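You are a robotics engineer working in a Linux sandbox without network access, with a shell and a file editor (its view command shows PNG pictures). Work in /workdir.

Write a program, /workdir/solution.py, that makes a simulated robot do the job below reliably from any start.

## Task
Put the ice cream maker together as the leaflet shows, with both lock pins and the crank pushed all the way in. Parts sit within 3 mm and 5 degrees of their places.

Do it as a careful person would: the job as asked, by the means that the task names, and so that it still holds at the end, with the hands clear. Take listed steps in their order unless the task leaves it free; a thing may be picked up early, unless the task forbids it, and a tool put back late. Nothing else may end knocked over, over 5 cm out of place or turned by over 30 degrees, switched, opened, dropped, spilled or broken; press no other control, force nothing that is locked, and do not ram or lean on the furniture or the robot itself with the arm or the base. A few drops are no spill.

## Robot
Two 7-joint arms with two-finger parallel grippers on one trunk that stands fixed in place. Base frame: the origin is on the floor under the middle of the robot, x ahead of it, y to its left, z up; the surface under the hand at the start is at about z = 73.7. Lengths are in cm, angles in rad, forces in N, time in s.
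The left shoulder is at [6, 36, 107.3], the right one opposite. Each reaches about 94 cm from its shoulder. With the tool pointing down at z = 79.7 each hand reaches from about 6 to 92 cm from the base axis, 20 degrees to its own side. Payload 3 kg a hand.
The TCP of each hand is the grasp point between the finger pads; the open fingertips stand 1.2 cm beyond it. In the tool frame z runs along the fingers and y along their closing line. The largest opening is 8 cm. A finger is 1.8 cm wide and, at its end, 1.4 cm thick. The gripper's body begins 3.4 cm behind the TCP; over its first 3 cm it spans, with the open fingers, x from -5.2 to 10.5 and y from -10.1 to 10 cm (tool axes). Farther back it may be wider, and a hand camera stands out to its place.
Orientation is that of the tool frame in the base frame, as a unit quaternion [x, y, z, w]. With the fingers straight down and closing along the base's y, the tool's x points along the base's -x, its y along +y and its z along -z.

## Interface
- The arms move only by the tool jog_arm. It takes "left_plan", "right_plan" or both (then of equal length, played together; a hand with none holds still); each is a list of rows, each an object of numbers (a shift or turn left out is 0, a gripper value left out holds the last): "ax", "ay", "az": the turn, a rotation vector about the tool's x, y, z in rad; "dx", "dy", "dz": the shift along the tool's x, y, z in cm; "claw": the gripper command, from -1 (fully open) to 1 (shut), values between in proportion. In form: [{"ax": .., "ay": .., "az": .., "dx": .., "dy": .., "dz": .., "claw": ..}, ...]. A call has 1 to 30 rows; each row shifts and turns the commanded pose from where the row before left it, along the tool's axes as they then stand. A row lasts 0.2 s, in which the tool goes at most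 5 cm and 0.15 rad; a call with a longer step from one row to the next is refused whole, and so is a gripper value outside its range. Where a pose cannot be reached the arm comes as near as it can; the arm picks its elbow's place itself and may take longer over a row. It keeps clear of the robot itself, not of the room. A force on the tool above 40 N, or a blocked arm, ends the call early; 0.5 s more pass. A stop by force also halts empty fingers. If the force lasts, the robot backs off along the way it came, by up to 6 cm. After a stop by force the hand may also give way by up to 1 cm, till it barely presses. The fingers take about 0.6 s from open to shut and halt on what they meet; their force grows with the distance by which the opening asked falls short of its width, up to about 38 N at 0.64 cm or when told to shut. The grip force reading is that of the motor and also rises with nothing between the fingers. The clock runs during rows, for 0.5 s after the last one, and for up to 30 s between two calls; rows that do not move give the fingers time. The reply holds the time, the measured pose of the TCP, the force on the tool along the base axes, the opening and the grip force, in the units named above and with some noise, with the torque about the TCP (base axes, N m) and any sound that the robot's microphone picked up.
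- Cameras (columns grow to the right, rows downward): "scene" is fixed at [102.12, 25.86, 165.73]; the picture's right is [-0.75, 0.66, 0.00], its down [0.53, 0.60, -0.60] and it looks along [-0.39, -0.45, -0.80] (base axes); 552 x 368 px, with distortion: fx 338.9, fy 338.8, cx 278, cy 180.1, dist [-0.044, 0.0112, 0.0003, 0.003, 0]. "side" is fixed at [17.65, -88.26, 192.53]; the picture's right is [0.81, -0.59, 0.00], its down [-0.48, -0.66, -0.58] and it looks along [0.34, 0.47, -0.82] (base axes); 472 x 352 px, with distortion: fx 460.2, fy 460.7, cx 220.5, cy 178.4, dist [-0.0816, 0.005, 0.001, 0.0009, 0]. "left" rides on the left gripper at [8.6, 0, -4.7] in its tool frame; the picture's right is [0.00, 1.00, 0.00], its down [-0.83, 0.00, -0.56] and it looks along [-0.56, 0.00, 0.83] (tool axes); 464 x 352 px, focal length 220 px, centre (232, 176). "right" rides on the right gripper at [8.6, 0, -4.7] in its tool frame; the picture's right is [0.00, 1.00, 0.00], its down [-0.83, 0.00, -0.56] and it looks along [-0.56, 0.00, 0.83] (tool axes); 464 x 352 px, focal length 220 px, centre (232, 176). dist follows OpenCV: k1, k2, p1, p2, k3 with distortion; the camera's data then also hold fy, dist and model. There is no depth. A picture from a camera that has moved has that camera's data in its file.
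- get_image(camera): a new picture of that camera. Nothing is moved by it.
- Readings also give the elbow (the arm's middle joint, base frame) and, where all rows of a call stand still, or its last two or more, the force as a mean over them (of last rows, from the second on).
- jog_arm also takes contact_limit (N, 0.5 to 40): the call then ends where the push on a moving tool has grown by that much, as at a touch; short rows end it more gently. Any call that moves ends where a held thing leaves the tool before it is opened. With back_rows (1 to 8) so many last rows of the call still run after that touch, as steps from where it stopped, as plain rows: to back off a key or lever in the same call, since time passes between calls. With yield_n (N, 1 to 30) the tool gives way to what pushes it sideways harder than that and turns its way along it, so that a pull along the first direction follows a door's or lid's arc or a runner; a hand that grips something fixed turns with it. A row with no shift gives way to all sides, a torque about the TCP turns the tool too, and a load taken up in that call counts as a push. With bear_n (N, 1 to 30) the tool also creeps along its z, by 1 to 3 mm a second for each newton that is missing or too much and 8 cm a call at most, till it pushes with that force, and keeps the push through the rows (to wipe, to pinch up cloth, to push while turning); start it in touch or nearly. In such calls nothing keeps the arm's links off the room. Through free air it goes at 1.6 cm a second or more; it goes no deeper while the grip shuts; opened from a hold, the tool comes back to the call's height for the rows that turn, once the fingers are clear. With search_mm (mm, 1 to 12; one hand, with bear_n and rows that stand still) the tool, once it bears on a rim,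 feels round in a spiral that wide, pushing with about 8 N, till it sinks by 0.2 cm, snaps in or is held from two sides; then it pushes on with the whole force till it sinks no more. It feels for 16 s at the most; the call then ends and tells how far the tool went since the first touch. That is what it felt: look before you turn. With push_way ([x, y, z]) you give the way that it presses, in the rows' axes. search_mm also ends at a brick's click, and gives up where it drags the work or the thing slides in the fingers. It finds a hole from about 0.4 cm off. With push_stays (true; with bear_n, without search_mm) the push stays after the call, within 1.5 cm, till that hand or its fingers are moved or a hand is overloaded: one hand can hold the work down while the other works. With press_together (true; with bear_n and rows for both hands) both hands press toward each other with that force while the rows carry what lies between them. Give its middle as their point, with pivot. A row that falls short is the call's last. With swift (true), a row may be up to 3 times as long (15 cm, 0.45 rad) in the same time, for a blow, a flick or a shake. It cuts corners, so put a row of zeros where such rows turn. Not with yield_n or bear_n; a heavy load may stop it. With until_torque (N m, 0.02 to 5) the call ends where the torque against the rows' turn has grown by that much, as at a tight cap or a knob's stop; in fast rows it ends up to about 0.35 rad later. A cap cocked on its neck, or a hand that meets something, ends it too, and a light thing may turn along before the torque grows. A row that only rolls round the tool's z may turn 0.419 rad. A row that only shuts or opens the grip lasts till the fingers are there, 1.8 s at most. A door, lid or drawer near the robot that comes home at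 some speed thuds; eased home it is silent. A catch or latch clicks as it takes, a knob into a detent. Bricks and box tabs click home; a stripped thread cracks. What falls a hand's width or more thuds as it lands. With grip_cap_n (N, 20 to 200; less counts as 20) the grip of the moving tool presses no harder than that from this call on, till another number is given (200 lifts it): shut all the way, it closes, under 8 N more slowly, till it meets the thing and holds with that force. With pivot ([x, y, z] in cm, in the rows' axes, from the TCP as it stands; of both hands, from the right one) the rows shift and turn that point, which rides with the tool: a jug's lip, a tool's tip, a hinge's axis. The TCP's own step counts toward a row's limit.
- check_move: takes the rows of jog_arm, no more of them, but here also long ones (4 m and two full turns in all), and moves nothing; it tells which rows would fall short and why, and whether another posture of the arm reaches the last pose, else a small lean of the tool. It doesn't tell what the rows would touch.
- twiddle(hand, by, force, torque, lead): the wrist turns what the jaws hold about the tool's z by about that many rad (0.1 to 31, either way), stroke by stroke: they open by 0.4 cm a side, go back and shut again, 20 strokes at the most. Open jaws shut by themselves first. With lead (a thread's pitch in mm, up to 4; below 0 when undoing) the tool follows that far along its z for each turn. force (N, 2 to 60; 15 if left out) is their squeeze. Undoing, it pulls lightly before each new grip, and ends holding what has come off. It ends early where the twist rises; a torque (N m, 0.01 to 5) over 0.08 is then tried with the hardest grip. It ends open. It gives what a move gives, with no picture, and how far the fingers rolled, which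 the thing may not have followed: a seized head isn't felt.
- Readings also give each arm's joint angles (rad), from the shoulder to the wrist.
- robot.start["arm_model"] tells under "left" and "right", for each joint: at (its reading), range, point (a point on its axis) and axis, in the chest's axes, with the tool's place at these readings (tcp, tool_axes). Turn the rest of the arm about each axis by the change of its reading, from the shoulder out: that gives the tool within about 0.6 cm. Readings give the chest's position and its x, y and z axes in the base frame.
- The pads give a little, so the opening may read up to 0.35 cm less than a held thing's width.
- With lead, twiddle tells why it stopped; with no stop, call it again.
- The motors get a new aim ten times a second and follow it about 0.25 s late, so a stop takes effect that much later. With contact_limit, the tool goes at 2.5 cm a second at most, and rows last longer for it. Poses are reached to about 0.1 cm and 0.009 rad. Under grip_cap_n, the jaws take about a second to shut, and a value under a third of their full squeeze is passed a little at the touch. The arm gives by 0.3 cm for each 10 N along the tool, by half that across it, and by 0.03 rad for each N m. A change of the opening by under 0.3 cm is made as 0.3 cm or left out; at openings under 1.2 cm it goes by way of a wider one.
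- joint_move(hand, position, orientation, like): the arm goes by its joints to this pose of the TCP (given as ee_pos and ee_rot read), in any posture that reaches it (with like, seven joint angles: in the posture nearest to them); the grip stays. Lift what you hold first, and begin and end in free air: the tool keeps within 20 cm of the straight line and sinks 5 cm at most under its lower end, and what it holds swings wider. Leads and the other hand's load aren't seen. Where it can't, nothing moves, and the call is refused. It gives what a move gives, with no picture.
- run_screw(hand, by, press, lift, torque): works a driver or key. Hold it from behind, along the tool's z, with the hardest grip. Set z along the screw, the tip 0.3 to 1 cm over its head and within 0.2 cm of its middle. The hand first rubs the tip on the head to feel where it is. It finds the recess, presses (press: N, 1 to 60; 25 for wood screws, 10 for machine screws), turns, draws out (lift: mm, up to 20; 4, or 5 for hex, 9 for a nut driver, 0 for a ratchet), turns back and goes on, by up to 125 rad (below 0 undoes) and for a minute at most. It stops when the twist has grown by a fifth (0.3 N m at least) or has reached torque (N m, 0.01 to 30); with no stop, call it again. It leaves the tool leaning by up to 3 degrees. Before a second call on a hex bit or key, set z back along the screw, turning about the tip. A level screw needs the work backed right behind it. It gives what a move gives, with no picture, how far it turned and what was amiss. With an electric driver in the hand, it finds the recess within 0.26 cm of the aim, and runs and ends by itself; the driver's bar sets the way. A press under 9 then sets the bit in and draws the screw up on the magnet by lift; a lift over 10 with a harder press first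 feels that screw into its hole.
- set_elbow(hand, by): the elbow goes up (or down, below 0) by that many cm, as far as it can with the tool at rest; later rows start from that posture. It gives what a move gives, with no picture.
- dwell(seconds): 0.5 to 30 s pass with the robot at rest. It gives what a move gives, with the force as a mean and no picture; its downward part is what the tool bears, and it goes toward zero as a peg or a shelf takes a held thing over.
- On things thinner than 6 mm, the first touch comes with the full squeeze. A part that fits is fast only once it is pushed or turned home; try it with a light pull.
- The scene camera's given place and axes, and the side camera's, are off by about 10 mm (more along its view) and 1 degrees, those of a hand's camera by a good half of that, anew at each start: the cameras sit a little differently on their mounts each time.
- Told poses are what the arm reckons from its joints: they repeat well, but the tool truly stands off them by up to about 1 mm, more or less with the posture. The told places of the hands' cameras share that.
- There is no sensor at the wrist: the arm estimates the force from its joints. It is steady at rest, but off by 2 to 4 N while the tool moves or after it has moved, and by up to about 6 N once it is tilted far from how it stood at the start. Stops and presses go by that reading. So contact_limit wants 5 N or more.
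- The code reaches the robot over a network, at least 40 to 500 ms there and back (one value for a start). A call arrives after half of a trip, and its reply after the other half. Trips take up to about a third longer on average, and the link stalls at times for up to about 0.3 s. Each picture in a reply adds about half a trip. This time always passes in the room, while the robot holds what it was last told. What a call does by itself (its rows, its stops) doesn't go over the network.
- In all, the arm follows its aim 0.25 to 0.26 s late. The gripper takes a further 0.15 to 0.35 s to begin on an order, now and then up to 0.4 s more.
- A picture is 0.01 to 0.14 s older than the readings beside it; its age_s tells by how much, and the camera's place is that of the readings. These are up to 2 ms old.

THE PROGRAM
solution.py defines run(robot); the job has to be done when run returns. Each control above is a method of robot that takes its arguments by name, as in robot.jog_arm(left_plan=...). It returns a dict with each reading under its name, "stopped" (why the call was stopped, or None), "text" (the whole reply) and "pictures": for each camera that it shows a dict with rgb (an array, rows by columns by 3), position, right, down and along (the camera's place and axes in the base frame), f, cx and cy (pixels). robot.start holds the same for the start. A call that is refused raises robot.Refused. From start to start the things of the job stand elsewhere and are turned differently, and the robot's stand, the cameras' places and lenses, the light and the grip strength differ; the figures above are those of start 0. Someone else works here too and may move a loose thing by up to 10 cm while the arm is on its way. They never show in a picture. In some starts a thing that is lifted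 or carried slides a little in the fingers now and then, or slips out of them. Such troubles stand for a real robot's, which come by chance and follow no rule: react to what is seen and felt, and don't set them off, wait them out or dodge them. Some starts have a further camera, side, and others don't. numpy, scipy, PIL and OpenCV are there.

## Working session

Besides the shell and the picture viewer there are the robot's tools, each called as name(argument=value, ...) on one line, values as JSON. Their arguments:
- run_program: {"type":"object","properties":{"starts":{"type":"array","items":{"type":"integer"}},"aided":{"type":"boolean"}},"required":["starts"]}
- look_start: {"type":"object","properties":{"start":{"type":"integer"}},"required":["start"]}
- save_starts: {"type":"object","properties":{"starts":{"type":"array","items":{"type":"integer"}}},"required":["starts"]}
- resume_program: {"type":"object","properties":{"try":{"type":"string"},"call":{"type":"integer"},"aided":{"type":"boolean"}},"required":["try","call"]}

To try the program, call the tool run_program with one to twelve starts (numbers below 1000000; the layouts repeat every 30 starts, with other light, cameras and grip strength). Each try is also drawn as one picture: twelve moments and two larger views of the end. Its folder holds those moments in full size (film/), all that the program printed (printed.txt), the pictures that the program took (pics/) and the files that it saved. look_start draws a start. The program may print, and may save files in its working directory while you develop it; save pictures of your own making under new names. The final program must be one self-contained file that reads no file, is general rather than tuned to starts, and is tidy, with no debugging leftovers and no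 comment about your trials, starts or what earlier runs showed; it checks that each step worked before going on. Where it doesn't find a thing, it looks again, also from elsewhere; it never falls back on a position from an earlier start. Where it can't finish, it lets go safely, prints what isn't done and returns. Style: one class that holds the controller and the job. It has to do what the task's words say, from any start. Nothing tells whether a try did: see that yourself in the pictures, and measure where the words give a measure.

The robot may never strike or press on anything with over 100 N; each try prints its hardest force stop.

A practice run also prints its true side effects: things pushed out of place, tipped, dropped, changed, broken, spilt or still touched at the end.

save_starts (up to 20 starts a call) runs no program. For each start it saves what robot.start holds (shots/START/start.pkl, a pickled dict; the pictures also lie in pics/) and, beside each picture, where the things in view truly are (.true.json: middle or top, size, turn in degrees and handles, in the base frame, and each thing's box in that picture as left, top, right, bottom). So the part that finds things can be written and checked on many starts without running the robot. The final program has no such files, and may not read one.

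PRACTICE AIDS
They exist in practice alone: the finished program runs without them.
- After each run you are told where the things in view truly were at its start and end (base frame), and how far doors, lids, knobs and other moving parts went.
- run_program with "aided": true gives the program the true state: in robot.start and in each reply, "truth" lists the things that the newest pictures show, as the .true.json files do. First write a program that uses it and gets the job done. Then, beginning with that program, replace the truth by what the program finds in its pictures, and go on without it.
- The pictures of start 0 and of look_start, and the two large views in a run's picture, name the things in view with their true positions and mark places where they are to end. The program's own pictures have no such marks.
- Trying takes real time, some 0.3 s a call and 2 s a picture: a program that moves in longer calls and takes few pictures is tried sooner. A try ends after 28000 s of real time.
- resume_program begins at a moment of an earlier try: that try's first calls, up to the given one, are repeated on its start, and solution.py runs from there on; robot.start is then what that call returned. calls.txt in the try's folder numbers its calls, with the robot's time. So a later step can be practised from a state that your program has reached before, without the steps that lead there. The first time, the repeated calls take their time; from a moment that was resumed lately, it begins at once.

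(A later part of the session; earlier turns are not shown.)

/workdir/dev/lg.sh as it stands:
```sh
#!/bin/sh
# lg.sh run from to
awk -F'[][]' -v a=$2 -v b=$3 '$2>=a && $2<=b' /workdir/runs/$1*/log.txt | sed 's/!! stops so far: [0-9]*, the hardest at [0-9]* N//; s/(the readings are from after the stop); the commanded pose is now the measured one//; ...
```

run_program(starts=[149,126,152,155,151,153,154,157,158,159,160,162], aided=true)

```text
start 149: the program ran to its end; ended at 662 s after 371 calls; force stops 0; side effects: none; picture: runs/014_start149/film.png
truly, at the start (base frame, cm): ice cream tub middle [76.3, 3.5, 81.4], turned 154.0 degrees; cream can middle [61.3, 41.1, 79.8], turned 108.0 degrees; dasher middle [64.0, 27.2, 81.5], turned -87.0 degrees; can cover middle [78.5, 37.0, 75.7], turned -11.0 degrees; drive gear middle [78.5, 28.1, 75.0], turned -87.0 degrees; gear frame middle [78.4, -35.3, 77.1], turned -95.0 degrees; lock pin middle [62.7, -20.6, 75.2], turned -88.0 degrees; lock pin middle [62.9, -26.5, 75.2], turned -88.0 degrees; hand crank middle [67.9, -31.2, 75.4], turned -88.0 degrees; can tray middle [71.2, 34.2, 75.3], turned -87.0 degrees; gear tray middle [71.7, -28.7, 74.6], turned -88.0 degrees
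truly, at the end (base frame, cm): ice cream tub middle [67.3, -3.7, 81.4], turned -40.0 degrees; cream can middle [67.3, -3.8, 80.4], turned 95.0 degrees; dasher middle [67.3, -3.8, 82.5], turned -121.0 degrees; can cover middle [67.3, -3.8, 86.3], turned -53.0 degrees; drive gear middle [67.4, -3.9, 88.1], turned -130.0 degrees; gear frame middle [67.4, -3.8, 89.5], turned -40.0 degrees; lock pin middle [73.0, -9.7, 87.8], turned -40.0 degrees; lock pin middle [62.9, -26.5, 75.2], turned -88.0 degrees; hand crank middle [67.9, -31.2, 75.4], turned -88.0 degrees
[308] pin 1: the pin 1 slipped out of the fingers
[340] pin 1: the pin 1 is nowhere to be seen
[368] pin 1: the pin 1 is nowhere to be seen
[370] Stopped: the pin 1 could not be fitted. Not done: pin 1, pin 2, crank
cpu 88 pics 119 done 5

start 126: the program ran to its end; ended at 691 s after 330 calls; force stops 0; side effects: none; picture: runs/014_start126/film.png
truly, at the start (base frame, cm): ice cream tub middle [76.8, 13.8, 81.7], turned -116.0 degrees; cream can middle [63.6, 43.9, 80.1], turned 123.0 degrees; dasher middle [67.2, 34.9, 81.8], turned -70.0 degrees; can cover middle [72.9, 51.7, 75.9], turned -77.0 degrees; drive gear middle [80.8, 39.9, 75.3], turned -70.0 degrees; gear frame middle [83.5, -23.1, 77.6], turned 71.0 degrees; lock pin middle [66.7, -11.1, 75.5], turned -92.0 degrees; lock pin middle [66.4, -17.1, 75.5], turned -92.0 degrees; hand crank middle [71.1, -22.1, 75.7], turned -92.0 degrees; gear tray middle [75.0, -19.9, 74.8], turned -92.0 degrees; can tray middle [72.0, 43.6, 75.5], turned -70.0 degrees
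truly, at the end (base frame, cm): ice cream tub middle [63.7, 6.9, 81.7], turned -48.0 degrees; cream can middle [63.7, 7.0, 80.7], turned 108.0 degrees; dasher middle [63.7, 6.9, 82.8], turned -48.0 degrees; can cover middle [63.7, 7.0, 86.5], turned -66.0 degrees; drive gear middle [63.8, 6.8, 88.4], turned -85.0 degrees; gear frame middle [63.8, 6.9, 89.8], turned -48.0 degrees; lock pin middle [66.7, -11.1, 75.5], turned -92.0 degrees; lock pin middle [66.4, -17.1, 75.5], turned -92.0 degrees; hand crank middle [71.1, -22.1, 75.7], turned -92.0 degrees
[229] pin 1: no hand can get at the pin 1
[262] pin 1: no hand can get at the pin 1
[295] pin 1: no hand can get at the pin 1
[328] pin 1: no hand can get at the pin 1
[330] Stopped: the pin 1 could not be fitted. Not done: pin 1, pin 2, crank
cpu 126 pics 114 done 5

start 152: the program ran to its end; ended at 562 s after 326 calls; force stops 0; side effects: icecream pin1 is still touched; picture: runs/014_start152/film.png
truly, at the start (base frame, cm): ice cream tub middle [76.1, -14.1, 81.0], turned -180.0 degrees; cream can middle [72.7, 19.9, 79.4], turned 171.0 degrees; dasher middle [72.0, 8.3, 81.1], turned -108.0 degrees; can cover middle [89.5, 15.3, 75.3], turned -108.0 degrees; drive gear middle [85.8, 3.9, 74.6], turned -108.0 degrees; gear frame middle [73.7, -48.9, 76.9], turned 63.0 degrees; lock pin middle [57.6, -34.0, 74.8], turned -104.0 degrees; lock pin middle [56.2, -39.8, 74.8], turned -104.0 degrees; hand crank middle [59.7, -45.6, 75.0], turned -104.0 degrees; gear tray middle [64.0, -44.3, 74.2], turned -104.0 degrees
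truly, at the end (base frame, cm): ice cream tub middle [63.0, -8.1, 81.0], turned -45.0 degrees; cream can middle [63.0, -8.0, 80.0], turned -172.0 degrees; dasher middle [63.0, -8.1, 82.1], turned -134.0 degrees; can cover middle [63.0, -8.1, 85.9], turned 178.0 degrees; drive gear middle [63.1, -8.2, 87.7], turned -62.0 degrees; gear frame middle [62.9, -8.0, 89.1], turned -45.0 degrees; lock pin middle [57.6, -33.9, 74.8], turned -104.0 degrees; lock pin middle [40.3, -42.0, 110.1], turned -91.0 degrees; hand crank middle [59.8, -45.5, 75.0], turned -104.0 degrees
[174] gear: the gear slipped out of the fingers
[190] gear: the gear is no longer where it was
[290] pin 1: the other hand cannot get behind the tub
[301] pin 1: the other hand cannot get behind the tub
[312] pin 1: the other hand cannot get behind the tub
[323] pin 1: the other hand cannot get behind the tub
[325] Stopped: the pin 1 could not be fitted. Not done: pin 1, pin 2, crank
cpu 78 pics 100 done 5

start 155: the program ran to its end; ended at 622 s after 349 calls; force stops 1, the hardest at 45 N; side effects: none; picture: runs/014_start155/film.png
truly, at the start (base frame, cm): ice cream tub middle [70.5, 29.1, 81.3], turned -88.0 degrees; cream can middle [47.6, 65.5, 79.7], turned -23.0 degrees; dasher middle [53.3, 52.9, 81.4], turned -77.0 degrees; can cover middle [64.0, 68.2, 75.6], turned 102.0 degrees; drive gear middle [67.4, 56.1, 74.9], turned -77.0 degrees; gear frame middle [82.8, 0.9, 77.2], turned -85.0 degrees; lock pin middle [64.9, 7.7, 75.1], turned -85.0 degrees; lock pin middle [65.5, 1.8, 75.1], turned -85.0 degrees; hand crank middle [70.7, -2.6, 75.3], turned -85.0 degrees; gear tray middle [74.3, 0.1, 74.5], turned -85.0 degrees
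truly, at the end (base frame, cm): ice cream tub middle [57.5, 25.1, 81.3], turned -75.0 degrees; cream can middle [57.4, 25.2, 80.3], turned -67.0 degrees; dasher middle [57.5, 25.2, 82.4], turned -75.0 degrees; can cover middle [57.5, 25.2, 86.2], turned 116.0 degrees; drive gear middle [57.6, 25.2, 88.0], turned -92.0 degrees; gear frame middle [57.5, 25.1, 89.4], turned -75.0 degrees; lock pin middle [64.9, 7.7, 75.1], turned -85.0 degrees; lock pin middle [57.9, 16.9, 87.7], turned -78.0 degrees; hand crank middle [70.7, -2.6, 75.3], turned -85.0 degrees
[62] can: the can is no longer where it was
[286] pin 1: the right arm did not get where it should
[289] pin 1: the left arm was stopped: stopped in row 9 (right hand): the force on the tool passed its limit at 45 N (the readings are from after the stop) (hand on the other arm); the commanded pose is now the measured one
[318] pin 1: the pin 1 is nowhere to be seen
[346] pin 1: the pin 1 is nowhere to be seen
[348] Stopped: the pin 1 could not be fitted. Not done: pin 1, pin 2, crank
cpu 84 pics 113 done 5

start 151: the program ran to its end; ended at 582 s after 298 calls; force stops 0; side effects: icecream pin0 is still touched; picture: runs/014_start151/film.png
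truly, at the start (base frame, cm): ice cream tub middle [81.3, 16.5, 82.1], turned -102.0 degrees; cream can middle [61.5, 46.9, 80.5], turned -76.0 degrees; dasher middle [64.1, 34.6, 82.2], turned -76.0 degrees; can cover middle [73.0, 50.0, 76.3], turned 125.0 degrees; drive gear middle [78.1, 38.2, 75.7], turned -76.0 degrees; gear frame middle [90.8, -12.4, 78.0], turned -71.0 degrees; lock pin middle [71.8, -9.9, 75.9], turned -71.0 degrees; lock pin middle [73.7, -15.6, 75.9], turned -71.0 degrees; hand crank middle [79.8, -18.6, 76.1], turned -71.0 degrees; can tray middle [69.8, 42.8, 75.9], turned -76.0 degrees; gear tray middle [82.7, -15.2, 75.2], turned -71.0 degrees
truly, at the end (base frame, cm): ice cream tub middle [66.5, 7.0, 82.1], turned -53.0 degrees; cream can middle [66.6, 7.1, 81.1], turned -99.0 degrees; dasher middle [66.6, 7.1, 83.2], turned -143.0 degrees; can cover middle [66.6, 7.0, 86.9], turned 160.0 degrees; drive gear middle [66.5, 7.0, 88.8], turned -128.0 degrees; gear frame middle [66.5, 6.9, 90.2], turned -53.0 degrees; lock pin middle [39.5, -42.0, 110.5], turned -87.0 degrees; lock pin middle [73.7, -15.6, 75.9], turned -71.0 degrees; hand crank middle [79.8, -18.6, 76.1], turned -71.0 degrees
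[262] pin 1: the other hand cannot get behind the tub
[273] pin 1: the other hand cannot get behind the tub
[284] pin 1: the other hand cannot get behind the tub
[295] pin 1: the other hand cannot get behind the tub
[297] Stopped: the pin 1 could not be fitted. Not done: pin 1, pin 2, crank
cpu 79 pics 93 done 5

start 153: the program ran to its end; ended at 539 s after 290 calls; force stops 0; side effects: none; picture: runs/014_start153/film.png
truly, at the start (base frame, cm): ice cream tub middle [79.1, -10.1, 81.1], turned 63.0 degrees; cream can middle [77.7, 28.5, 79.5], turned -97.0 degrees; dasher middle [75.6, 16.2, 81.2], turned -97.0 degrees; can cover middle [88.2, 25.0, 75.4], turned 173.0 degrees; drive gear middle [90.0, 14.4, 74.7], turned -97.0 degrees; gear frame middle [76.6, -48.9, 76.8], turned 94.0 degrees; lock pin middle [64.4, -27.2, 74.9], turned -104.0 degrees; lock pin middle [62.9, -33.1, 74.9], turned -104.0 degrees; hand crank middle [66.5, -38.9, 75.1], turned -104.0 degrees; gear tray middle [70.8, -37.6, 74.3], turned -104.0 degrees; can tray middle [83.9, 21.7, 75.0], turned -97.0 degrees
truly, at the end (base frame, cm): ice cream tub middle [66.8, -7.1, 81.1], turned -39.0 degrees; cream can middle [66.8, -7.3, 80.1], turned -92.0 degrees; dasher middle [66.8, -7.3, 82.2], turned -16.0 degrees; can cover middle [66.9, -7.3, 86.0], turned 110.0 degrees; drive gear middle [66.9, -7.4, 87.8], turned -84.0 degrees; gear frame middle [76.6, -48.9, 76.8], turned 94.0 degrees; lock pin middle [64.4, -27.2, 74.9], turned -104.0 degrees; lock pin middle [62.9, -33.1, 74.9], turned -104.0 degrees; hand crank middle [66.5, -38.9, 75.1], turned -104.0 degrees; gear tray middle [70.8, -37.6, 74.3], turned -104.0 degrees
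solution.py:368: RuntimeWarning: invalid value encountered in divide
  stiffness = slope.T @ (slope * weights[:, None]) / weights.sum()
 "solution.py", line 1168, in fit
    r = _fit(shape, pose, views, axes, spread, blind, reach); k = next(k for k in SHAPES if SHAPES[k] is shape)
  File "solution.py", line 370, in fit
    trials = dice.multivariate_normal(change, inv(np.eye(6) + 2 * stiffness / pixels ** 2), 250)
  File "numpy/random/_generator.pyx", line 3918, in numpy.random._generator.Generator.multivariate_normal
    u, s, vh = gufunc(a, signature=signature)
               ~~~~~~^^^^^^^^^^^^^^^^^^^^^^^^
    raise LinAlgError("SVD did not converge")
numpy.linalg.LinAlgError: SVD did not converge

cpu 74 pics 90 done 3

start 154: the program ran to its end; ended at 317 s after 172 calls; force stops 0; side effects: none; picture: runs/014_start154/film.png
truly, at the start (base frame, cm): ice cream tub middle [81.5, 12.7, 82.6], turned -9.0 degrees; cream can middle [70.2, 49.3, 81.0], turned 122.0 degrees; dasher middle [70.0, 38.2, 82.7], turned -106.0 degrees; can cover middle [82.8, 46.7, 76.8], turned 65.0 degrees; drive gear middle [84.0, 34.2, 76.2], turned -106.0 degrees; gear frame middle [86.0, -21.6, 78.5], turned -116.0 degrees; lock pin middle [69.1, -7.7, 76.4], turned -97.0 degrees; lock pin middle [68.4, -13.6, 76.4], turned -97.0 degrees; hand crank middle [72.7, -19.0, 76.6], turned -97.0 degrees; can tray middle [79.0, 42.4, 76.4], turned -106.0 degrees; gear tray middle [76.8, -17.1, 75.7], turned -97.0 degrees
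truly, at the end (base frame, cm): ice cream tub middle [81.5, 12.7, 82.6], turned -9.0 degrees; cream can middle [81.4, 12.8, 81.6], turned 144.0 degrees; dasher middle [81.4, 12.8, 83.7], turned -99.0 degrees; can cover middle [81.4, 12.8, 87.4], turned 26.0 degrees; drive gear middle [84.0, 34.2, 76.2], turned -106.0 degrees; gear frame middle [86.0, -21.6, 78.5], turned -116.0 degrees; lock pin middle [69.1, -7.7, 76.4], turned -97.0 degrees; lock pin middle [68.4, -13.6, 76.4], turned -97.0 degrees; hand crank middle [72.7, -19.0, 76.6], turned -97.0 degrees
[137] gear: no hand can get at the gear
[148] gear: no hand can get at the gear
[159] gear: no hand can get at the gear
[170] gear: no hand can get at the gear
[172] Stopped: the gear could not be fitted. Not done: gear, frame, pin 1, pin 2, crank
cpu 67 pics 58 done 3

start 157: the program ran to its end; ended at 505 s after 280 calls; force stops 0; side effects: none; picture: runs/014_start157/film.png
truly, at the start (base frame, cm): ice cream tub middle [79.8, 14.1, 82.1], turned -42.0 degrees; cream can middle [65.2, 48.8, 80.5], turned 55.0 degrees; dasher middle [68.9, 35.9, 82.2], turned -82.0 degrees; can cover middle [83.5, 49.4, 76.4], turned -46.0 degrees; drive gear middle [83.2, 37.9, 75.7], turned -82.0 degrees; gear frame middle [81.5, -18.9, 78.0], turned -61.0 degrees; lock pin middle [63.6, -10.7, 75.9], turned -82.0 degrees; lock pin middle [64.4, -16.6, 75.9], turned -82.0 degrees; hand crank middle [69.9, -20.7, 76.1], turned -82.0 degrees; gear tray middle [73.4, -17.9, 75.3], turned -82.0 degrees; can tray middle [75.4, 43.4, 76.0], turned -82.0 degrees
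truly, at the end (base frame, cm): ice cream tub middle [63.3, 8.3, 82.1], turned -38.0 degrees; cream can middle [63.3, 8.3, 81.1], turned 48.0 degrees; dasher middle [63.2, 8.3, 83.2], turned -126.0 degrees; can cover middle [63.3, 8.2, 87.0], turned -106.0 degrees; drive gear middle [63.3, 8.2, 88.8], turned -177.0 degrees; gear frame middle [63.4, 8.2, 90.2], turned -38.0 degrees; lock pin middle [54.9, -13.5, 75.3], turned -86.0 degrees; lock pin middle [64.4, -16.6, 75.9], turned -82.0 degrees; hand crank middle [69.9, -20.7, 76.1], turned -82.0 degrees
[241] pin 1: the pin 1 slipped out of the fingers
[256] pin 1: no hand can get at the pin 1
[267] pin 1: no hand can get at the pin 1
[278] pin 1: no hand can get at the pin 1
[280] Stopped: the pin 1 could not be fitted. Not done: pin 1, pin 2, crank
cpu 74 pics 86 done 5

start 158: the program ran to its end; ended at 334 s after 165 calls; force stops 0; side effects: none; picture: runs/014_start158/film.png
truly, at the start (base frame, cm): ice cream tub middle [76.9, 20.2, 81.2], turned 69.0 degrees; cream can middle [63.6, 57.5, 79.6], turned -97.0 degrees; dasher middle [61.6, 45.1, 81.3], turned -97.0 degrees; can cover middle [80.0, 55.4, 75.4], turned 31.0 degrees; drive gear middle [76.0, 43.4, 74.8], turned -97.0 degrees; gear frame middle [83.3, -11.9, 77.1], turned -92.0 degrees; lock pin middle [66.4, -2.8, 75.0], turned -92.0 degrees; lock pin middle [66.2, -8.8, 75.0], turned -92.0 degrees; hand crank middle [70.9, -13.8, 75.2], turned -92.0 degrees; gear tray middle [74.9, -11.6, 74.3], turned -92.0 degrees; can tray middle [69.9, 50.7, 75.0], turned -97.0 degrees
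truly, at the end (base frame, cm): ice cream tub middle [62.6, 14.6, 81.2], turned -58.0 degrees; cream can middle [62.6, 14.7, 80.2], turned -97.0 degrees; dasher middle [61.6, 45.1, 81.3], turned -97.0 degrees; can cover middle [80.0, 55.4, 75.4], turned 31.0 degrees; drive gear middle [76.0, 43.4, 74.8], turned -97.0 degrees; gear frame middle [83.3, -11.9, 77.1], turned -92.0 degrees; lock pin middle [66.4, -2.8, 75.0], turned -92.0 degrees; lock pin middle [66.2, -8.8, 75.0], turned -92.0 degrees; hand crank middle [70.9, -13.8, 75.2], turned -92.0 degrees
[101] can: the fingers met something on the way to the can
[162] can: the fingers met something on the way to the can
[164] Stopped: the can could not be fitted. Not done: can, dasher, cover, gear, frame, pin 1, pin 2, crank
cpu 68 pics 54 done 0

start 159: the program ran to its end; ended at 70 s after 30 calls; force stops 0; side effects: none; picture: runs/014_start159/film.png
truly, at the start (base frame, cm): ice cream tub middle [78.0, 4.8, 81.6], turned 100.0 degrees; cream can middle [69.8, 37.3, 80.0], turned 108.0 degrees; dasher middle [71.5, 26.7, 81.7], turned -85.0 degrees; can cover middle [83.4, 42.6, 75.9], turned -9.0 degrees; drive gear middle [86.0, 28.1, 75.2], turned -85.0 degrees; gear frame middle [84.8, -24.9, 77.5], turned -75.0 degrees; lock pin middle [65.9, -21.2, 75.4], turned -75.0 degrees; lock pin middle [67.5, -27.0, 75.4], turned -75.0 degrees; hand crank middle [73.4, -30.4, 75.6], turned -75.0 degrees; gear tray middle [76.6, -27.2, 74.8], turned -75.0 degrees
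truly, at the end (base frame, cm): ice cream tub middle [78.0, 4.8, 81.6], turned 100.0 degrees; cream can middle [69.8, 37.3, 80.0], turned 108.0 degrees; dasher middle [71.5, 26.7, 81.7], turned -85.0 degrees; can cover middle [83.4, 42.6, 75.9], turned -9.0 degrees; drive gear middle [86.0, 28.1, 75.2], turned -85.0 degrees; gear frame middle [84.8, -24.9, 77.5], turned -75.0 degrees; lock pin middle [65.9, -21.2, 75.4], turned -75.0 degrees; lock pin middle [67.5, -27.0, 75.4], turned -75.0 degrees; hand crank middle [73.4, -30.4, 75.6], turned -75.0 degrees; gear tray middle [76.6, -27.2, 74.8], turned -75.0 degrees
solution.py:368: RuntimeWarning: invalid value encountered in divide
  stiffness = slope.T @ (slope * weights[:, None]) / weights.sum()
 "solution.py", line 1168, in fit
    r = _fit(shape, pose, views, axes, spread, blind, reach); k = next(k for k in SHAPES if SHAPES[k] is shape)
  File "solution.py", line 370, in fit
    trials = dice.multivariate_normal(change, inv(np.eye(6) + 2 * stiffness / pixels ** 2), 250)
  File "numpy/random/_generator.pyx", line 3918, in numpy.random._generator.Generator.multivariate_normal
    u, s, vh = gufunc(a, signature=signature)
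               ~~~~~~^^^^^^^^^^^^^^^^^^^^^^^^
    raise LinAlgError("SVD did not converge")
numpy.linalg.LinAlgError: SVD did not converge

cpu 29 pics 14 done 0

start 160: the program ran to its end; ended at 471 s after 215 calls; force stops 0; side effects: none; picture: runs/014_start160/film.png
truly, at the start (base frame, cm): ice cream tub middle [79.3, 14.1, 82.4], turned 26.0 degrees; cream can middle [66.7, 47.5, 80.8], turned 8.0 degrees; dasher middle [67.7, 37.6, 82.5], turned -84.0 degrees; can cover middle [81.3, 48.9, 76.6], turned 142.0 degrees; drive gear middle [82.1, 39.2, 76.0], turned -84.0 degrees; gear frame middle [83.6, -18.9, 78.3], turned 107.0 degrees; lock pin middle [63.6, -13.0, 76.2], turned -78.0 degrees; lock pin middle [64.8, -18.8, 76.2], turned -78.0 degrees; hand crank middle [70.5, -22.6, 76.4], turned -78.0 degrees; gear tray middle [73.8, -19.5, 75.5], turned -78.0 degrees
truly, at the end (base frame, cm): ice cream tub middle [79.3, 14.1, 82.4], turned 26.0 degrees; cream can middle [79.3, 14.2, 81.4], turned 38.0 degrees; dasher middle [79.3, 14.2, 83.5], turned -64.0 degrees; can cover middle [79.4, 14.2, 87.2], turned 110.0 degrees; drive gear middle [79.3, 14.3, 89.1], turned -117.0 degrees; gear frame middle [83.6, -18.9, 78.3], turned 107.0 degrees; lock pin middle [63.6, -13.0, 76.2], turned -78.0 degrees; lock pin middle [64.8, -18.8, 76.2], turned -78.0 degrees; hand crank middle [70.5, -22.6, 76.4], turned -78.0 degrees
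[191] frame: there is no hold to move the tub by
[199] frame: there is no hold to move the tub by
[206] frame: there is no hold to move the tub by
[213] frame: there is no hold to move the tub by
[215] Stopped: the frame could not be fitted. Not done: frame, pin 1, pin 2, crank
cpu 71 pics 70 done 4

start 162: the program ran to its end; ended at 75 s after 30 calls; force stops 0; side effects: none; picture: runs/014_start162/film.png
truly, at the start (base frame, cm): ice cream tub middle [78.7, 9.9, 82.5], turned -104.0 degrees; cream can middle [61.0, 43.7, 80.9], turned 8.0 degrees; dasher middle [68.9, 31.7, 82.6], turned -68.0 degrees; can cover middle [75.0, 48.8, 76.8], turned -49.0 degrees; drive gear middle [82.4, 37.0, 76.1], turned -68.0 degrees; gear frame middle [85.9, -22.8, 78.4], turned -89.0 degrees; lock pin middle [68.5, -14.6, 76.3], turned -89.0 degrees; lock pin middle [68.6, -20.6, 76.3], turned -89.0 degrees; hand crank middle [73.6, -25.3, 76.5], turned -89.0 degrees; gear tray middle [77.4, -23.0, 75.7], turned -89.0 degrees; can tray middle [73.5, 40.5, 76.4], turned -68.0 degrees
truly, at the end (base frame, cm): ice cream tub middle [78.7, 9.9, 82.5], turned -104.0 degrees; cream can middle [61.0, 43.7, 80.9], turned 8.0 degrees; dasher middle [68.9, 31.7, 82.6], turned -68.0 degrees; can cover middle [75.0, 48.8, 76.8], turned -49.0 degrees; drive gear middle [82.4, 37.0, 76.1], turned -68.0 degrees; gear frame middle [85.9, -22.8, 78.4], turned -89.0 degrees; lock pin middle [68.5, -14.6, 76.3], turned -89.0 degrees; lock pin middle [68.6, -20.6, 76.3], turned -89.0 degrees; hand crank middle [73.6, -25.3, 76.5], turned -89.0 degrees; gear tray middle [77.4, -23.0, 75.7], turned -89.0 degrees
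solution.py:368: RuntimeWarning: invalid value encountered in divide
  stiffness = slope.T @ (slope * weights[:, None]) / weights.sum()
 "solution.py", line 1168, in fit
    r = _fit(shape, pose, views, axes, spread, blind, reach); k = next(k for k in SHAPES if SHAPES[k] is shape)
  File "solution.py", line 370, in fit
    trials = dice.multivariate_normal(change, inv(np.eye(6) + 2 * stiffness / pixels ** 2), 250)
  File "numpy/random/_generator.pyx", line 3918, in numpy.random._generator.Generator.multivariate_normal
    u, s, vh = gufunc(a, signature=signature)
               ~~~~~~^^^^^^^^^^^^^^^^^^^^^^^^
    raise LinAlgError("SVD did not converge")
numpy.linalg.LinAlgError: SVD did not converge

cpu 28 pics 14 done 0
```

```bash
cd /workdir; dev/lg.sh 014_start149 290 310 330; echo; dev/lg.sh 014_start155 268 290 400
```

```text
[290] . r locate>look_at>travel>move 13 t 517.6 [ 59.62 0.49 102.64] F [-1. 2. -1.] w 2.5 0.1 
[291] refit ok tub n=1 v=2 share 0.47 moved 0.19 err [ 0.15 0.11 -0.01] yaw 0.1 tilt 0.3/0
[291] ATTEMPT pin 1 t=517.6
[292] . r locate>look_at>travel>move 15 t 521.6 [ 64.5 -1.43 104.33] F [-0. 0. -2.] w 2.5 0.1 
[294] . r locate>look_at>travel>move 13 t 524.9 [ 65.67 -3.55 104.3 ] F [ 1. 1. -2.] w 2.5 0.0 
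[295] refit ok pin n=1 v=2 share 0.58 moved 0.08 err [-0.03 -0.05 -0.11] yaw -0.6 tilt 14.7/17
[296] grip pin 1 right [ 0. -1.5 0.62] lean [18. 3. -0.] roll -31 strain 0.3
[297] . r pick>take_hold>set_fingers 1 t 526.7 [ 65.68 -3.52 104.29] F [ 1. 1. -2.] w 3.19 0.0 
[298] . r pick>take_hold>travel>move 9 t 529.1 [65.97 -4.54 96.61] F [ 0. 2. -2.] w 3.19 0.0 
[299] refit ok pin n=1 v=1 share 0.62 moved 0.03 err [ 0. -0.05 -0.1 ] yaw -0.7 tilt 14.7/17
[300] . r pick>take_hold>move 2 t 530.2 [65.95 -4.04 92.14] F [-1. 1. -1.] w 3.19 0.1 
[301] refit ok pin n=1 v=1 share 0.65 moved 0.03 err [ 0.01 -0.05 -0.07] yaw -0.8 tilt 14.7/17
[302] . r pick>take_hold>settle>move 1 t 531.1 [65.93 -4.3 92.14] F [ 0. 2. -0.] w 3.19 0.0 
[303] . r pick>take_hold>settle 1 t 531.9 [65.95 -4.08 92.11] F [-0. 2. -1.] w 3.19 0.0 
[304] . r pick>take_hold>settle 1 t 532.6 [65.95 -4.18 92.11] F [ 0. 2. -2.] w 3.19 0.1 
[305] . r pick>take_hold>feel 14 t 536.0 [65.81 -3.08 88.37] F [-1. 1. -1.] w 3.19 0.2 {'cl': 7} 
[306] . r pick>take_hold>set_fingers 1 t 537.2 [65.82 -3.08 88.38] F [-1. 1. -0.] w 1.47 27.0 
[307] . r pick>move 5 t 538.8 [65.69 -2.99 91.22] F [ -1. 4. -14.] w 1.47 27.3 
[308] . r pick>move 3 t 539.9 [65.79 -3.05 96.84] F [-0. 1. -1.] w 0.0 20.6 !! stopped in row 3 (right hand): the held thing left the tool; the commanded pose is now the measured one
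[308] PRINT pin 1: the pin 1 slipped out of the fingers
[309] . l recover>move 1 t 540.7 [ 38.03 41.99 111.59] F [ 1. 1. -1.] w 0.0 19.3 
[310] . r recover>move 1 t 541.5 [65.78 -3.05 96.87] F [-0. 0. -1.] w 0.0 20.8 

[268] refit ok tub n=1 v=2 share 0.45 moved 0.19 err [ 0.22 0.03 -0.08] yaw 0.1 tilt 0.0/0
[270] . l push_in>brace>set_fingers 1 t 473.0 [ 52.8 24.21 102.5 ] F [-0. 2. -0.] w 0.0 27.1 ('Fo', [2.0, 0.0, -1.2], [38.1, -42.0, 111.68]) 
[271] . l push_in>brace>travel>move 11 t 475.8 [65.74 19.5 91. ] F [-0. 0. -1.] w 0.0 26.5 ('Fo', [1.8, 1.0, -1.0], [38.1, -42.0, 111.68]) 
[272] refit ok tub n=1 v=1 share 0.42 moved 0.26 err [-0.02 -0.08 -0.07] yaw -0.4 tilt 0.0/0
[273] . l push_in>brace>move 3 t 477.2 [63.95 18.87 87.92] F [0. 0. 1.] w 0.0 26.7 ('Fo', [2.0, 1.2, -1.0], [38.1, -42.0, 111.68]) 
[274] . l push_in>brace>settle>move 2 t 478.2 [63.2 18.67 88.07] F [ 4. 1. -0.] w 0.0 26.1 ('Fo', [2.0, 0.5, -0.6], [38.12, -42.0, 111.68]) 
[275] . l push_in>brace>settle 1 t 479.1 [63.08 18.56 87.98] F [ 6. 0. -1.] w 0.0 26.2 ('Fo', [2.0, 0.5, -0.6], [38.11, -42.0, 111.68]) 
[276] . r push_in>aim>travel>move 29 t 485.4 [53.55 11.44 91.19] F [1. 1. 0.] w 1.46 34.1 ('Fo', [3.0, 0.1, -0.4], [63.03, 18.54, 87.98]) 
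[277] held pin n=1 v=1 share 0.45 moved 0.04 err [ 0.08 -0.01 -0.01] yaw -0.3 tilt 15.0/15 inhand [-1.53 -0.08 0.81]
[278] . r push_in>aim>move 3 t 486.8 [51.14 18.72 93.12] F [ 2. 0. -2.] w 1.46 33.6 ('Fo', [3.4, -0.5, -0.4], [63.03, 18.55, 87.97]) 
[279] held pin n=1 v=1 share 0.37 moved 0.04 err [ 0.08 -0.02 0.05] yaw -0.1 tilt 15.0/15 inhand [-1.5 -0.07 0.78]
[279] refit ok tub n=1 v=2 share 0.43 moved 0.13 err [-0.03 0.07 -0.05] yaw -0.9 tilt 0.0/0
[280] . r push_in>aim>move 5 t 488.9 [52.29 15.47 88.03] F [ 3. 0. -1.] w 1.46 34.6 ('Fo', [3.7, -0.5, -0.4], [63.03, 18.52, 87.97]) 
[281] held pin n=1 v=1 share 0.46 moved 0.02 err [ 0.11 0. -0. ] yaw 0.4 tilt 15.5/16 inhand [-1.48 -0.07 0.78]
[282] . r push_in>aim>settle>move 1 t 489.8 [52.72 15.55 88.07] F [ 2. 0. -2.] w 1.46 34.1 ('Fo', [3.3, -0.2, 0.1], [63.02, 18.53, 87.97]) 
[283] . r push_in>feel 29 t 496.2 [57.1 16.7 88. ] F [-17. -12. 2.] w 1.46 34.9 {'cl': 30} ('Fo', [17.7, 5.5, -0.1], [63.55, 18.86, 88.17]) 
[284] . r push_in>move 3 t 497.4 [56.92 16.68 87.99] F [-5. -5. -1.] w 1.46 34.3 ('Fo', [13.1, 3.8, -0.3], [63.39, 18.76, 88.08]) 
[284] release short -0.67
[285] . r push_in>release>set_fingers 1 t 498.6 [57.14 16.73 88.09] F [ 0. 0. -0.] w 2.46 0.1 ('Fo', [5.5, 0.9, 0.0], [63.1, 18.62, 87.96]) 
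[286] . r push_in>release>move 4 t 500.0 [56.52 15.47 90.09] F [ 8. 10. -29.] w 2.46 0.1 ('Fo', [-2.2, -7.2, 29.2], [63.03, 18.02, 89.16]) 
[286] PRINT pin 1: the right arm did not get where it should
[287] . l recover>move 6 t 501.8 [62.94 18.52 95.12] F [ 0. -1. -1.] w 0.0 26.8 
[288] . r recover>move 4 t 503.2 [56.77 15.59 96.69] F [ 2. -1. 0.] w 2.46 0.1 
[289] . l locate>look_at>park>travel>move 14 t 505.5 [ 51.16 30.27 103.74] F [ 1. 0. -1.] w 0.0 26.4 | stopped in row 9 (right hand): the force on the tool passed its limit at 45 N (the readings are from after the stop) (hand on the other arm); the commanded pose is now the measured one
[289] PRINT pin 1: the left arm was stopped: stopped in row 9 (right hand): the force on the tool passed its limit at 45 N (the readings are from after the stop) (hand on the other arm); the commanded pose is now the measured one
[290] . l recover>move 1 t 506.3 [ 51.22 30.3 103.87] F [ 0. 1. -0.] w 0.0 26.6 
```

```bash
cd /workdir && dev/lg.sh 014_start152 168 200 260 | grep -v 'look_at'; echo; dev/lg.sh 014_start157 232 256 300 | grep -v look_at; echo; dev/lg.sh 014_start158 78 101 | grep -v look_at; for s in 154 160; do dev/lg.sh 014_start$s 30 31 | head -4; done
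```

```text
[168] refit ok gear n=1 v=1 share 0.49 moved 0.17 err [-0.04 -0.07 0.11] yaw 108.3 tilt 1.5/0
[169] . l pick>take_hold>settle>move 1 t 308.7 [83.06 3.86 78.88] F [-1. -1. 0.] w 6.55 0.1 
[170] . l pick>take_hold>settle 1 t 309.4 [83.12 3.85 78.75] F [-1. -1. 1.] w 6.55 0.1 
[171] . l pick>take_hold>feel 14 t 312.8 [85.64 3.85 75.76] F [-2. -2. 0.] w 6.55 0.1 {'cl': 7} 
[172] . l pick>take_hold>set_fingers 1 t 314.7 [85.74 3.81 75.79] F [-2. -2. 0.] w 3.96 29.0 
[173] . l pick>move 5 t 316.3 [85.69 3.81 78.81] F [-3. -2. -2.] w 3.96 29.6 
[174] . l pick>move 8 t 317.9 [85.74 3.8 88.13] F [-2. -1. -0.] w 0.0 21.4 !! stopped in row 5 (left hand): the held thing left the tool; the commanded pose is now the measured one
[174] PRINT gear: the gear slipped out of the fingers
[175] . l recover>move 6 t 319.7 [85.77 3.86 96.04] F [-2. -1. -2.] w 0.0 21.9 
[176] . r recover>move 1 t 320.4 [ 37.95 -41.82 111.64] F [-1. 0. 1.] w 3.17 0.1 
[181] refit ok tub n=1 v=2 share 0.40 moved 0.12 err [-0.12 -0.03 -0. ] yaw -0.3 tilt 0.0/0
[181] ATTEMPT gear t=331.4
[185] refit ok gear n=1 v=2 share 0.40 moved 0.53 err [ 0.14 -0.27 -0.37] yaw 107.9 tilt 0.8/0
[186] grip gear left [0. 0. 1.7] lean [ -0. -41. 0.] roll -113 strain 8.0
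[187] . l pick>take_hold>set_fingers 1 t 340.0 [75.7 3.3 96.47] F [-0. -0. 1.] w 6.44 0.1 
[188] . l pick>take_hold>travel>move 30 t 346.6 [81.15 3.38 96.08] F [-2. -2. 1.] w 6.44 0.1 
[189] . l pick>take_hold>travel>move 13 t 349.8 [82.59 3.39 96.01] F [-2. -1. 1.] w 6.44 0.0 
[190] refit FAIL gear n=1 v=1 share 0.22 moved 0.15 err [-0.01 -0.26 -0.37] yaw 107.9 tilt 0.8/0
[190] PRINT gear: the gear is no longer where it was
[191] . l recover>move 1 t 350.6 [82.6 3.39 96.1 ] F [-2. -1. 0.] w 6.44 0.0 
[192] . r recover>move 1 t 351.4 [ 37.95 -41.82 111.64] F [-1. 1. 1.] w 3.17 0.0 
[197] refit ok tub n=1 v=2 share 0.41 moved 0.06 err [-0.08 0.01 -0.02] yaw -0.2 tilt 0.0/0
[197] ATTEMPT gear t=362.4

[232] . r pick>take_hold>set_fingers 1 t 418.5 [ 61.74 -12.69 97.37] F [ 0. 0. -0.] w 3.22 0.1 
[233] . r pick>take_hold>travel>move 13 t 421.7 [ 60.48 -11.15 97.47] F [ 0. -1. -0.] w 3.22 0.1 
[234] refit ok pin n=1 v=1 share 0.48 moved 0.02 err [0.02 0.1 0.07] yaw 1.9 tilt 0.0/0
[235] . r pick>take_hold>move 6 t 423.8 [ 60.69 -11.02 80.52] F [-0. 0. 2.] w 3.22 0.0 
[236] refit ok pin n=1 v=1 share 0.51 moved 0.02 err [0.04 0.09 0.07] yaw 1.9 tilt 0.0/0
[237] . r pick>take_hold>settle>move 1 t 424.8 [ 60.66 -11.17 80.55] F [ 2. -0. -0.] w 3.22 0.0 
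[238] . r pick>take_hold>feel 14 t 428.3 [ 61.39 -11.07 76.5 ] F [-0. -0. -0.] w 3.22 0.5 {'cl': 7} 
[239] . r pick>take_hold>set_fingers 1 t 429.5 [ 61.4 -11.11 76.51] F [ 0. -1. -0.] w 1.47 30.6 
[240] . r pick>move 5 t 431.2 [ 61.42 -11.1 79.53] F [ 1. -0. -2.] w 1.47 31.1 
[241] . r pick>move 8 t 432.8 [ 61.41 -11.09 90.95] F [-1. -2. -0.] w 0.0 22.9 !! stopped in row 5 (right hand): the held thing left the tool; the commanded pose is now the measured one
[241] PRINT pin 1: the pin 1 slipped out of the fingers
[242] . l recover>move 1 t 433.6 [ 38.05 42.09 112.36] F [ 0. -1. 1.] w 5.08 0.1 
[243] . r recover>move 5 t 435.3 [ 61.38 -11.09 97.38] F [-0. -0. -2.] w 0.0 23.2 
[247] refit ok tub n=1 v=2 share 0.39 moved 0.04 err [ 0.17 0.14 -0.06] yaw 0.4 tilt 0.3/0
[247] ATTEMPT pin 1 t=441.4
[251] refit FAIL pin n=1 v=2 share 0.06 moved 0.17 err [-1.37 6.73 -1.45] yaw 81.5 tilt 0.0/1
[251] refit ok pin n=3 v=2 share 0.44 moved 0.21 err [0.05 0.04 0.28] yaw -179.6 tilt 0.1/130
[255] refit ok pin n=1 v=2 share 0.45 moved 0.04 err [0.03 0.05 0.24] yaw -179.3 tilt 0.1/130
[255] grip pin 1 right None
[256] . r pick>park>travel>move 14 t 460.4 [ 37.99 -42. 112.46] F [ 0. 1. -1.] w 0.0 23.2 
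[256] grip pin 1 left None
[256] PRINT pin 1: no hand can get at the pin 1

[78] . l lower_in>settle>move 1 t 187.5 [65.84 16.46 87.09] F [ 1. -0. -3.] w 0.36 42.8 
[79] . l lower_in>feel 15 t 191.2 [65.86 16.53 84.76] F [ 0. -1. 1.] w 0.36 43.4 {'cl': 9} !! stopped in row 15 (left hand): the force on the tool changed by as much as was asked; the commanded pose now lies on the row's
[79] release short 0.11
[80] . l lower_in>release>set_fingers 1 t 192.2 [65.79 16.44 84.78] F [ 3. -2. -1.] w 1.36 0.0 
[81] . l lower_in>release>move 4 t 193.7 [65.82 16.6 88.77] F [ 1. -2. -3.] w 1.36 0.1 
[85] refit ok tub n=1 v=2 share 0.36 moved 0.14 err [ 0.15 -0.01 -0.23] yaw 0.1 tilt 0.0/0
[85] refit ok can n=1 v=2 share 0.73 moved 0.35 err [-0.03 0.07 0.18] yaw 96.7 tilt 0.4/0
[85] INSPECT can False [0.5 0.36] [-0.2 -0.16 0.4 ]
[89] refit ok tub n=1 v=2 share 0.36 moved 0.10 err [ 0.2 0.04 -0.15] yaw 0.0 tilt 0.0/0
[89] ATTEMPT can t=207.5
[93] refit ok can n=1 v=2 share 0.73 moved 0.11 err [-0.02 0.09 0.07] yaw 97.4 tilt 0.3/0
[94] grip can left [ 3.33 1.93 10.1 ] lean [ 0. -0. 0.] roll -23 strain 0.0
[95] . l pick>take_hold>set_fingers 1 t 217.6 [59.68 14.45 97.1 ] F [ 1. -2. -0.] w 2.56 0.1 
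[96] . l pick>take_hold>travel>move 21 t 222.5 [66.32 14.89 96.46] F [-1. -1. -2.] w 2.56 0.0 
[97] refit ok can n=1 v=1 share 0.72 moved 0.15 err [-0.02 -0.03 0.07] yaw 97.7 tilt 0.2/0
[98] . l pick>take_hold>move 3 t 224.1 [66.34 14.71 88.94] F [ 2. -4. -1.] w 2.56 0.1 
[99] refit ok can n=1 v=1 share 0.56 moved 0.09 err [-0.03 -0.03 -0.01] yaw 97.7 tilt 0.1/0
[100] . l pick>take_hold>settle>move 1 t 225.4 [66.34 14.75 88.89] F [ 2. -2. -0.] w 2.56 0.1 
[101] . l pick>take_hold>feel 14 t 229.0 [66.36 14.75 85.4 ] F [-1. -1. 1.] w 2.56 0.1 {'cl': 7} !! stopped in row 14 (left hand): the force on the tool changed by as much as was asked; the commanded pose now lies on the
[101] PRINT can: the fingers met something on the way to the can
[30] refit ok tub n=6 v=14 share 0.49 moved 0.26 err [-0.03 0.04 -0.01] yaw -180.0 tilt 0.0/0
[30] refit ok tray n=6 v=14 share 0.57 moved 0.61 err [ 0.24 -0.01 -0.22] yaw -179.6 tilt 0.7/0
[30] refit ok tray n=5 v=14 share 0.51 moved 0.55 err [-0.26 -0.26 -0.86] yaw -180.0 tilt 0.9/0
[30] refit ok can n=6 v=14 share 0.58 moved 0.40 err [0.04 0.13 0.06] yaw -120.9 tilt 0.8/0
[30] refit ok tub n=6 v=14 share 0.46 moved 0.14 err [ 0.04 0.15 -0. ] yaw -0.2 tilt 0.0/0
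[30] refit ok tray n=6 v=14 share 0.48 moved 0.29 err [-0.06 -0.08 -0.82] yaw -179.9 tilt 0.8/0
[30] refit ok tray n=5 v=14 share 0.47 moved 0.66 err [-0.79 -0.18 -0.4 ] yaw 179.9 tilt 1.0/0
[30] refit ok can n=6 v=14 share 0.57 moved 0.27 err [0.06 0.04 0.07] yaw -10.5 tilt 0.7/0
```

```bash
cd /workdir && dev/lg.sh 014_start149 250 287 200 | grep -v look_at | sed "s/('Fo', /Fo/"; grep -h INSPECT runs/014*/log.txt | cut -d' ' -f3- | sort | awk '{printf "%s; ", $0}' | tr -s ' '
```

```text
[250] . r pick>take_hold>set_fingers 1 t 442.9 [ 60.6 -20.59 75.85] F [ 0. 1. -0.] w 1.47 27.2 
[251] . r pick>move 5 t 444.4 [ 60.6 -20.63 78.83] F [-0. 0. -4.] w 1.49 27.0 
[252] . r pick>move 8 t 446.6 [ 60.62 -20.62 96.74] F [ 1. 1. -2.] w 1.49 27.4 
[253] held pin n=31 v=1 share 0.49 moved 0.43 err [ 0.59 -0.06 0.15] yaw -0.5 tilt 14.6/1 inhand [-1.35 -0.01 0.83]
[259] refit ok tub n=1 v=2 share 0.46 moved 0.15 err [ 0.12 0.16 -0.14] yaw 0.4 tilt 0.3/0
[261] . l push_in>brace>set_fingers 1 t 461.0 [ 56.97 5.65 102.56] F [2. 2. 0.] w 0.0 19.6 Fo[0.2, 1.4, -1.5], [38.02, -42.07, 111.67]) 
[262] . l push_in>brace>travel>move 30 t 467.6 [71.56 4.3 98.59] F [ 1. -2. -1.] w 0.0 19.1 Fo[-0.4, 1.0, -1.9], [38.03, -42.06, 111.67]) 
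[263] . l push_in>brace>travel>move 6 t 469.3 [71.72 4.32 91.03] F [ 0. -2. -1.] w 0.0 19.9 Fo[-0.5, 0.9, -1.4], [38.01, -42.07, 111.67]) 
[264] refit ok tub n=1 v=1 share 0.44 moved 0.23 err [ 0.04 -0.05 -0.13] yaw 0.4 tilt 0.3/0
[265] . l push_in>brace>move 3 t 470.8 [70.62 2.86 88.13] F [ 4. -2. -0.] w 0.0 19.1 Fo[0.0, 1.1, -0.9], [38.02, -42.07, 111.67]) 
[266] . l push_in>brace>settle>move 2 t 471.8 [70.07 2.36 88.04] F [ 4. 0. -2.] w 0.0 18.6 Fo[0.0, 1.0, -1.0], [38.03, -42.06, 111.67]) 
[267] . l push_in>brace>settle 1 t 472.5 [70.07 2.26 88.08] F [ 4. 1. -2.] w 0.0 18.7 Fo[0.1, 0.9, -0.7], [38.03, -42.06, 111.67]) 
[268] . l push_in>brace>settle 1 t 473.3 [69.93 2.18 88.02] F [ 5. 1. -1.] w 0.0 19.4 Fo[0.1, 1.1, -0.8], [38.03, -42.06, 111.67]) 
[269] . r push_in>aim>travel>move 24 t 478.7 [65.12 -8.61 91.06] F [ 0. 1. -1.] w 1.47 26.7 Fo[4.8, 1.1, -0.8], [69.92, 2.14, 88.06]) 
[270] held pin n=1 v=1 share 0.48 moved 0.07 err [0.09 0.03 0.04] yaw -0.2 tilt 14.4/15 inhand [-1.3 -0.01 0.79]
[271] . r push_in>aim>move 3 t 480.0 [59.74 -3.49 93.27] F [ 1. 0. -2.] w 1.47 27.1 Fo[4.3, -0.3, 0.2], [69.91, 2.13, 88.03]) 
[272] held pin n=1 v=1 share 0.40 moved 0.06 err [ 0.08 -0.01 0.05] yaw 0.6 tilt 15.0/15 inhand [-1.25 -0.01 0.76]
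[272] refit ok tub n=1 v=2 share 0.47 moved 0.24 err [-0.01 -0.13 0.03] yaw -0.8 tilt 0.3/0
[273] . r push_in>aim>move 5 t 482.0 [62.62 -5.74 88.24] F [-0. 1. -1.] w 1.47 26.8 Fo[4.1, -0.4, 0.3], [69.93, 2.11, 88.04]) 
[274] held pin n=1 v=1 share 0.47 moved 0.04 err [ 0.09 -0.05 0.04] yaw 0.2 tilt 14.6/15 inhand [-1.22 -0.02 0.74]
[275] . r push_in>aim>settle>move 1 t 482.9 [62.72 -5.5 88.24] F [-1. 1. -2.] w 1.47 27.2 Fo[3.7, -0.4, 0.2], [69.92, 2.11, 88.04]) 
[276] . r push_in>aim>settle 1 t 483.7 [62.77 -5.5 88.29] F [-1. 1. -2.] w 1.47 27.4 Fo[3.8, -0.4, 0.2], [69.91, 2.11, 88.03]) 
[277] . r push_in>feel 29 t 490.0 [66.35 -2.38 88.26] F [-12. -14. 2.] w 1.49 27.0 {'cl': 30} Fo[9.1, 6.8, 0.1], [70.25, 2.55, 88.09]) 
[278] . r push_in>move 3 t 491.2 [66.25 -2.42 88.26] F [-2. -5. -1.] w 1.49 27.4 Fo[8.1, 5.3, -0.4], [70.21, 2.47, 88.06]) 
[278] release short -0.92
[279] . r push_in>release>set_fingers 1 t 492.4 [66.15 -2.33 88.24] F [-4. -4. -1.] w 2.5 0.4 Fo[6.3, 3.7, -1.0], [70.13, 2.35, 88.07]) 
[280] . r push_in>release>move 5 t 494.0 [66.48 -3.44 92.11] F [-1. 2. -3.] w 2.5 0.1 Fo[3.7, 2.1, -0.3], [70.01, 2.19, 88.08]) 
[281] . l push_in>move 3 t 495.1 [71.23 3.44 88.03] F [ 1. -2. -1.] w 0.0 19.1 Fo[-1.1, 1.7, -3.2], [66.46, -3.42, 92.09]) 
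[287] refit ok tub n=1 v=2 share 0.45 moved 0.31 err [ 0.03 -0.01 0.06] yaw -1.4 tilt 0.3/0
[287] refit ok pin n=1 v=2 share 0.58 moved 0.69 err [ 0.03 -0.03 -0.16] yaw -0.3 tilt 14.6/17
[287] INSPECT pin 1 False [0.34 0.84] [-0.02 0.3 -0.16]
can False [0.37 0.36] [-0.17 -0.07 0.31]; can False [0.5 0.36] [-0.2 -0.16 0.4 ]; can True [0.12 0.69] [ 0.12 -0.1 0.03]; can True [0.17 0.41] [-0.06 -0.06 0.12]; can True [0.17 0.46] [ 0.08 -0.1 0.12]; can True [0.19 0.46] [-0.03 0.04 0.17]; can True [0.21 0.02] [-0.04 0.02 0.2 ]; can True [0.21 0.58] [-0.1 -0. 0.16]; can True [0.21 2.13] [-0.02 0.24 0.21]; can True [0.22 0.27] [-0.07 -0.1 0.16]; can True [0.24 0.54] [ 0.06 -0.05 0.23]; cover True [0.05 0.88] [-0.03 -0. 0.03]; cover True [0.06 0.76] [0.05 0.06 0.02]; cover True [0.14 1.42] [ 0.08 -0.12 -0.04]; cover True [0.15 0.65] [0.04 0.05 0.14]; cover True [0.16 0.86] [-0.11 0.03 0.09]; cover True [0.18 0.92] [-0.09 -0.1 0.1 ]; cover True [0.21 0.62] [0.03 0.03 0.2 ]; cover True [0.25 0.65] [-0.01 -0.19 0.17]; cover True [0.27 2.39] [-0.05 -0.15 0.17]; dasher False [0.3 2.01] [0.21 0.44 0.19]; dasher False [0.33 1.07] [0. 0.33 0.09]; dasher True [0.11 0.36] [-0. -0.04 0.09]; dasher True [0.12 0.39] [-0.07 -0.06 0.1 ]; dasher True [0.14 0.46] [-0.08 0.07 0.13]; dasher True [0.16 0.25] [-0.16 -0.02 0.05]; dasher True [0.16 0.59] [ 0.03 0.01 -0.12]; dasher True [0.17 0.44] [-0.09 -0.18 -0.02]; dasher True [0.19 0.27] [-0.02 0.13 0.16]; dasher True [0.22 0.9 ] [0.01 0.27 0.09]; dasher True [0.24 0.51] [-0.12 0.14 0.19]; frame True [0.13 1.35] [ 0.03 -0.15 0.09]; frame True [0.16 1.8 ] [ 0.03 -0.04 0.09]; frame True [0.17 1.49] [-0.09 -0.19 0.11]; frame True [0.17 2.65] [-0.11 -0.24 0.03]; frame True [0.18 0.09] [ 0.05 -0.14 0.08]; frame True [0.29 1.48] [ 0.02 -0.18 0.14]; gear False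 [0.4 0.45] [ 0.21 -0.27 0.2 ]; gear True [0.14 0.51] [-0.03 0. 0.13]; gear True [0.16 0.26] [ 0.03 -0.12 0.11]; gear True [0.18 0.38] [-0.07 -0.04 0.16]; gear True [0.19 0.38] [0.02 0.14 0.12]; gear True [0.2 0.44] [ 0.03 -0.15 0.12]; gear True [0.22 0.24] [ 0.11 -0.18 0.07]; gear True [0.24 0.24] [-0. -0.15 0.18]; pin 1 False [0.34 0.84] [-0.02 0.3 -0.16]; 
```

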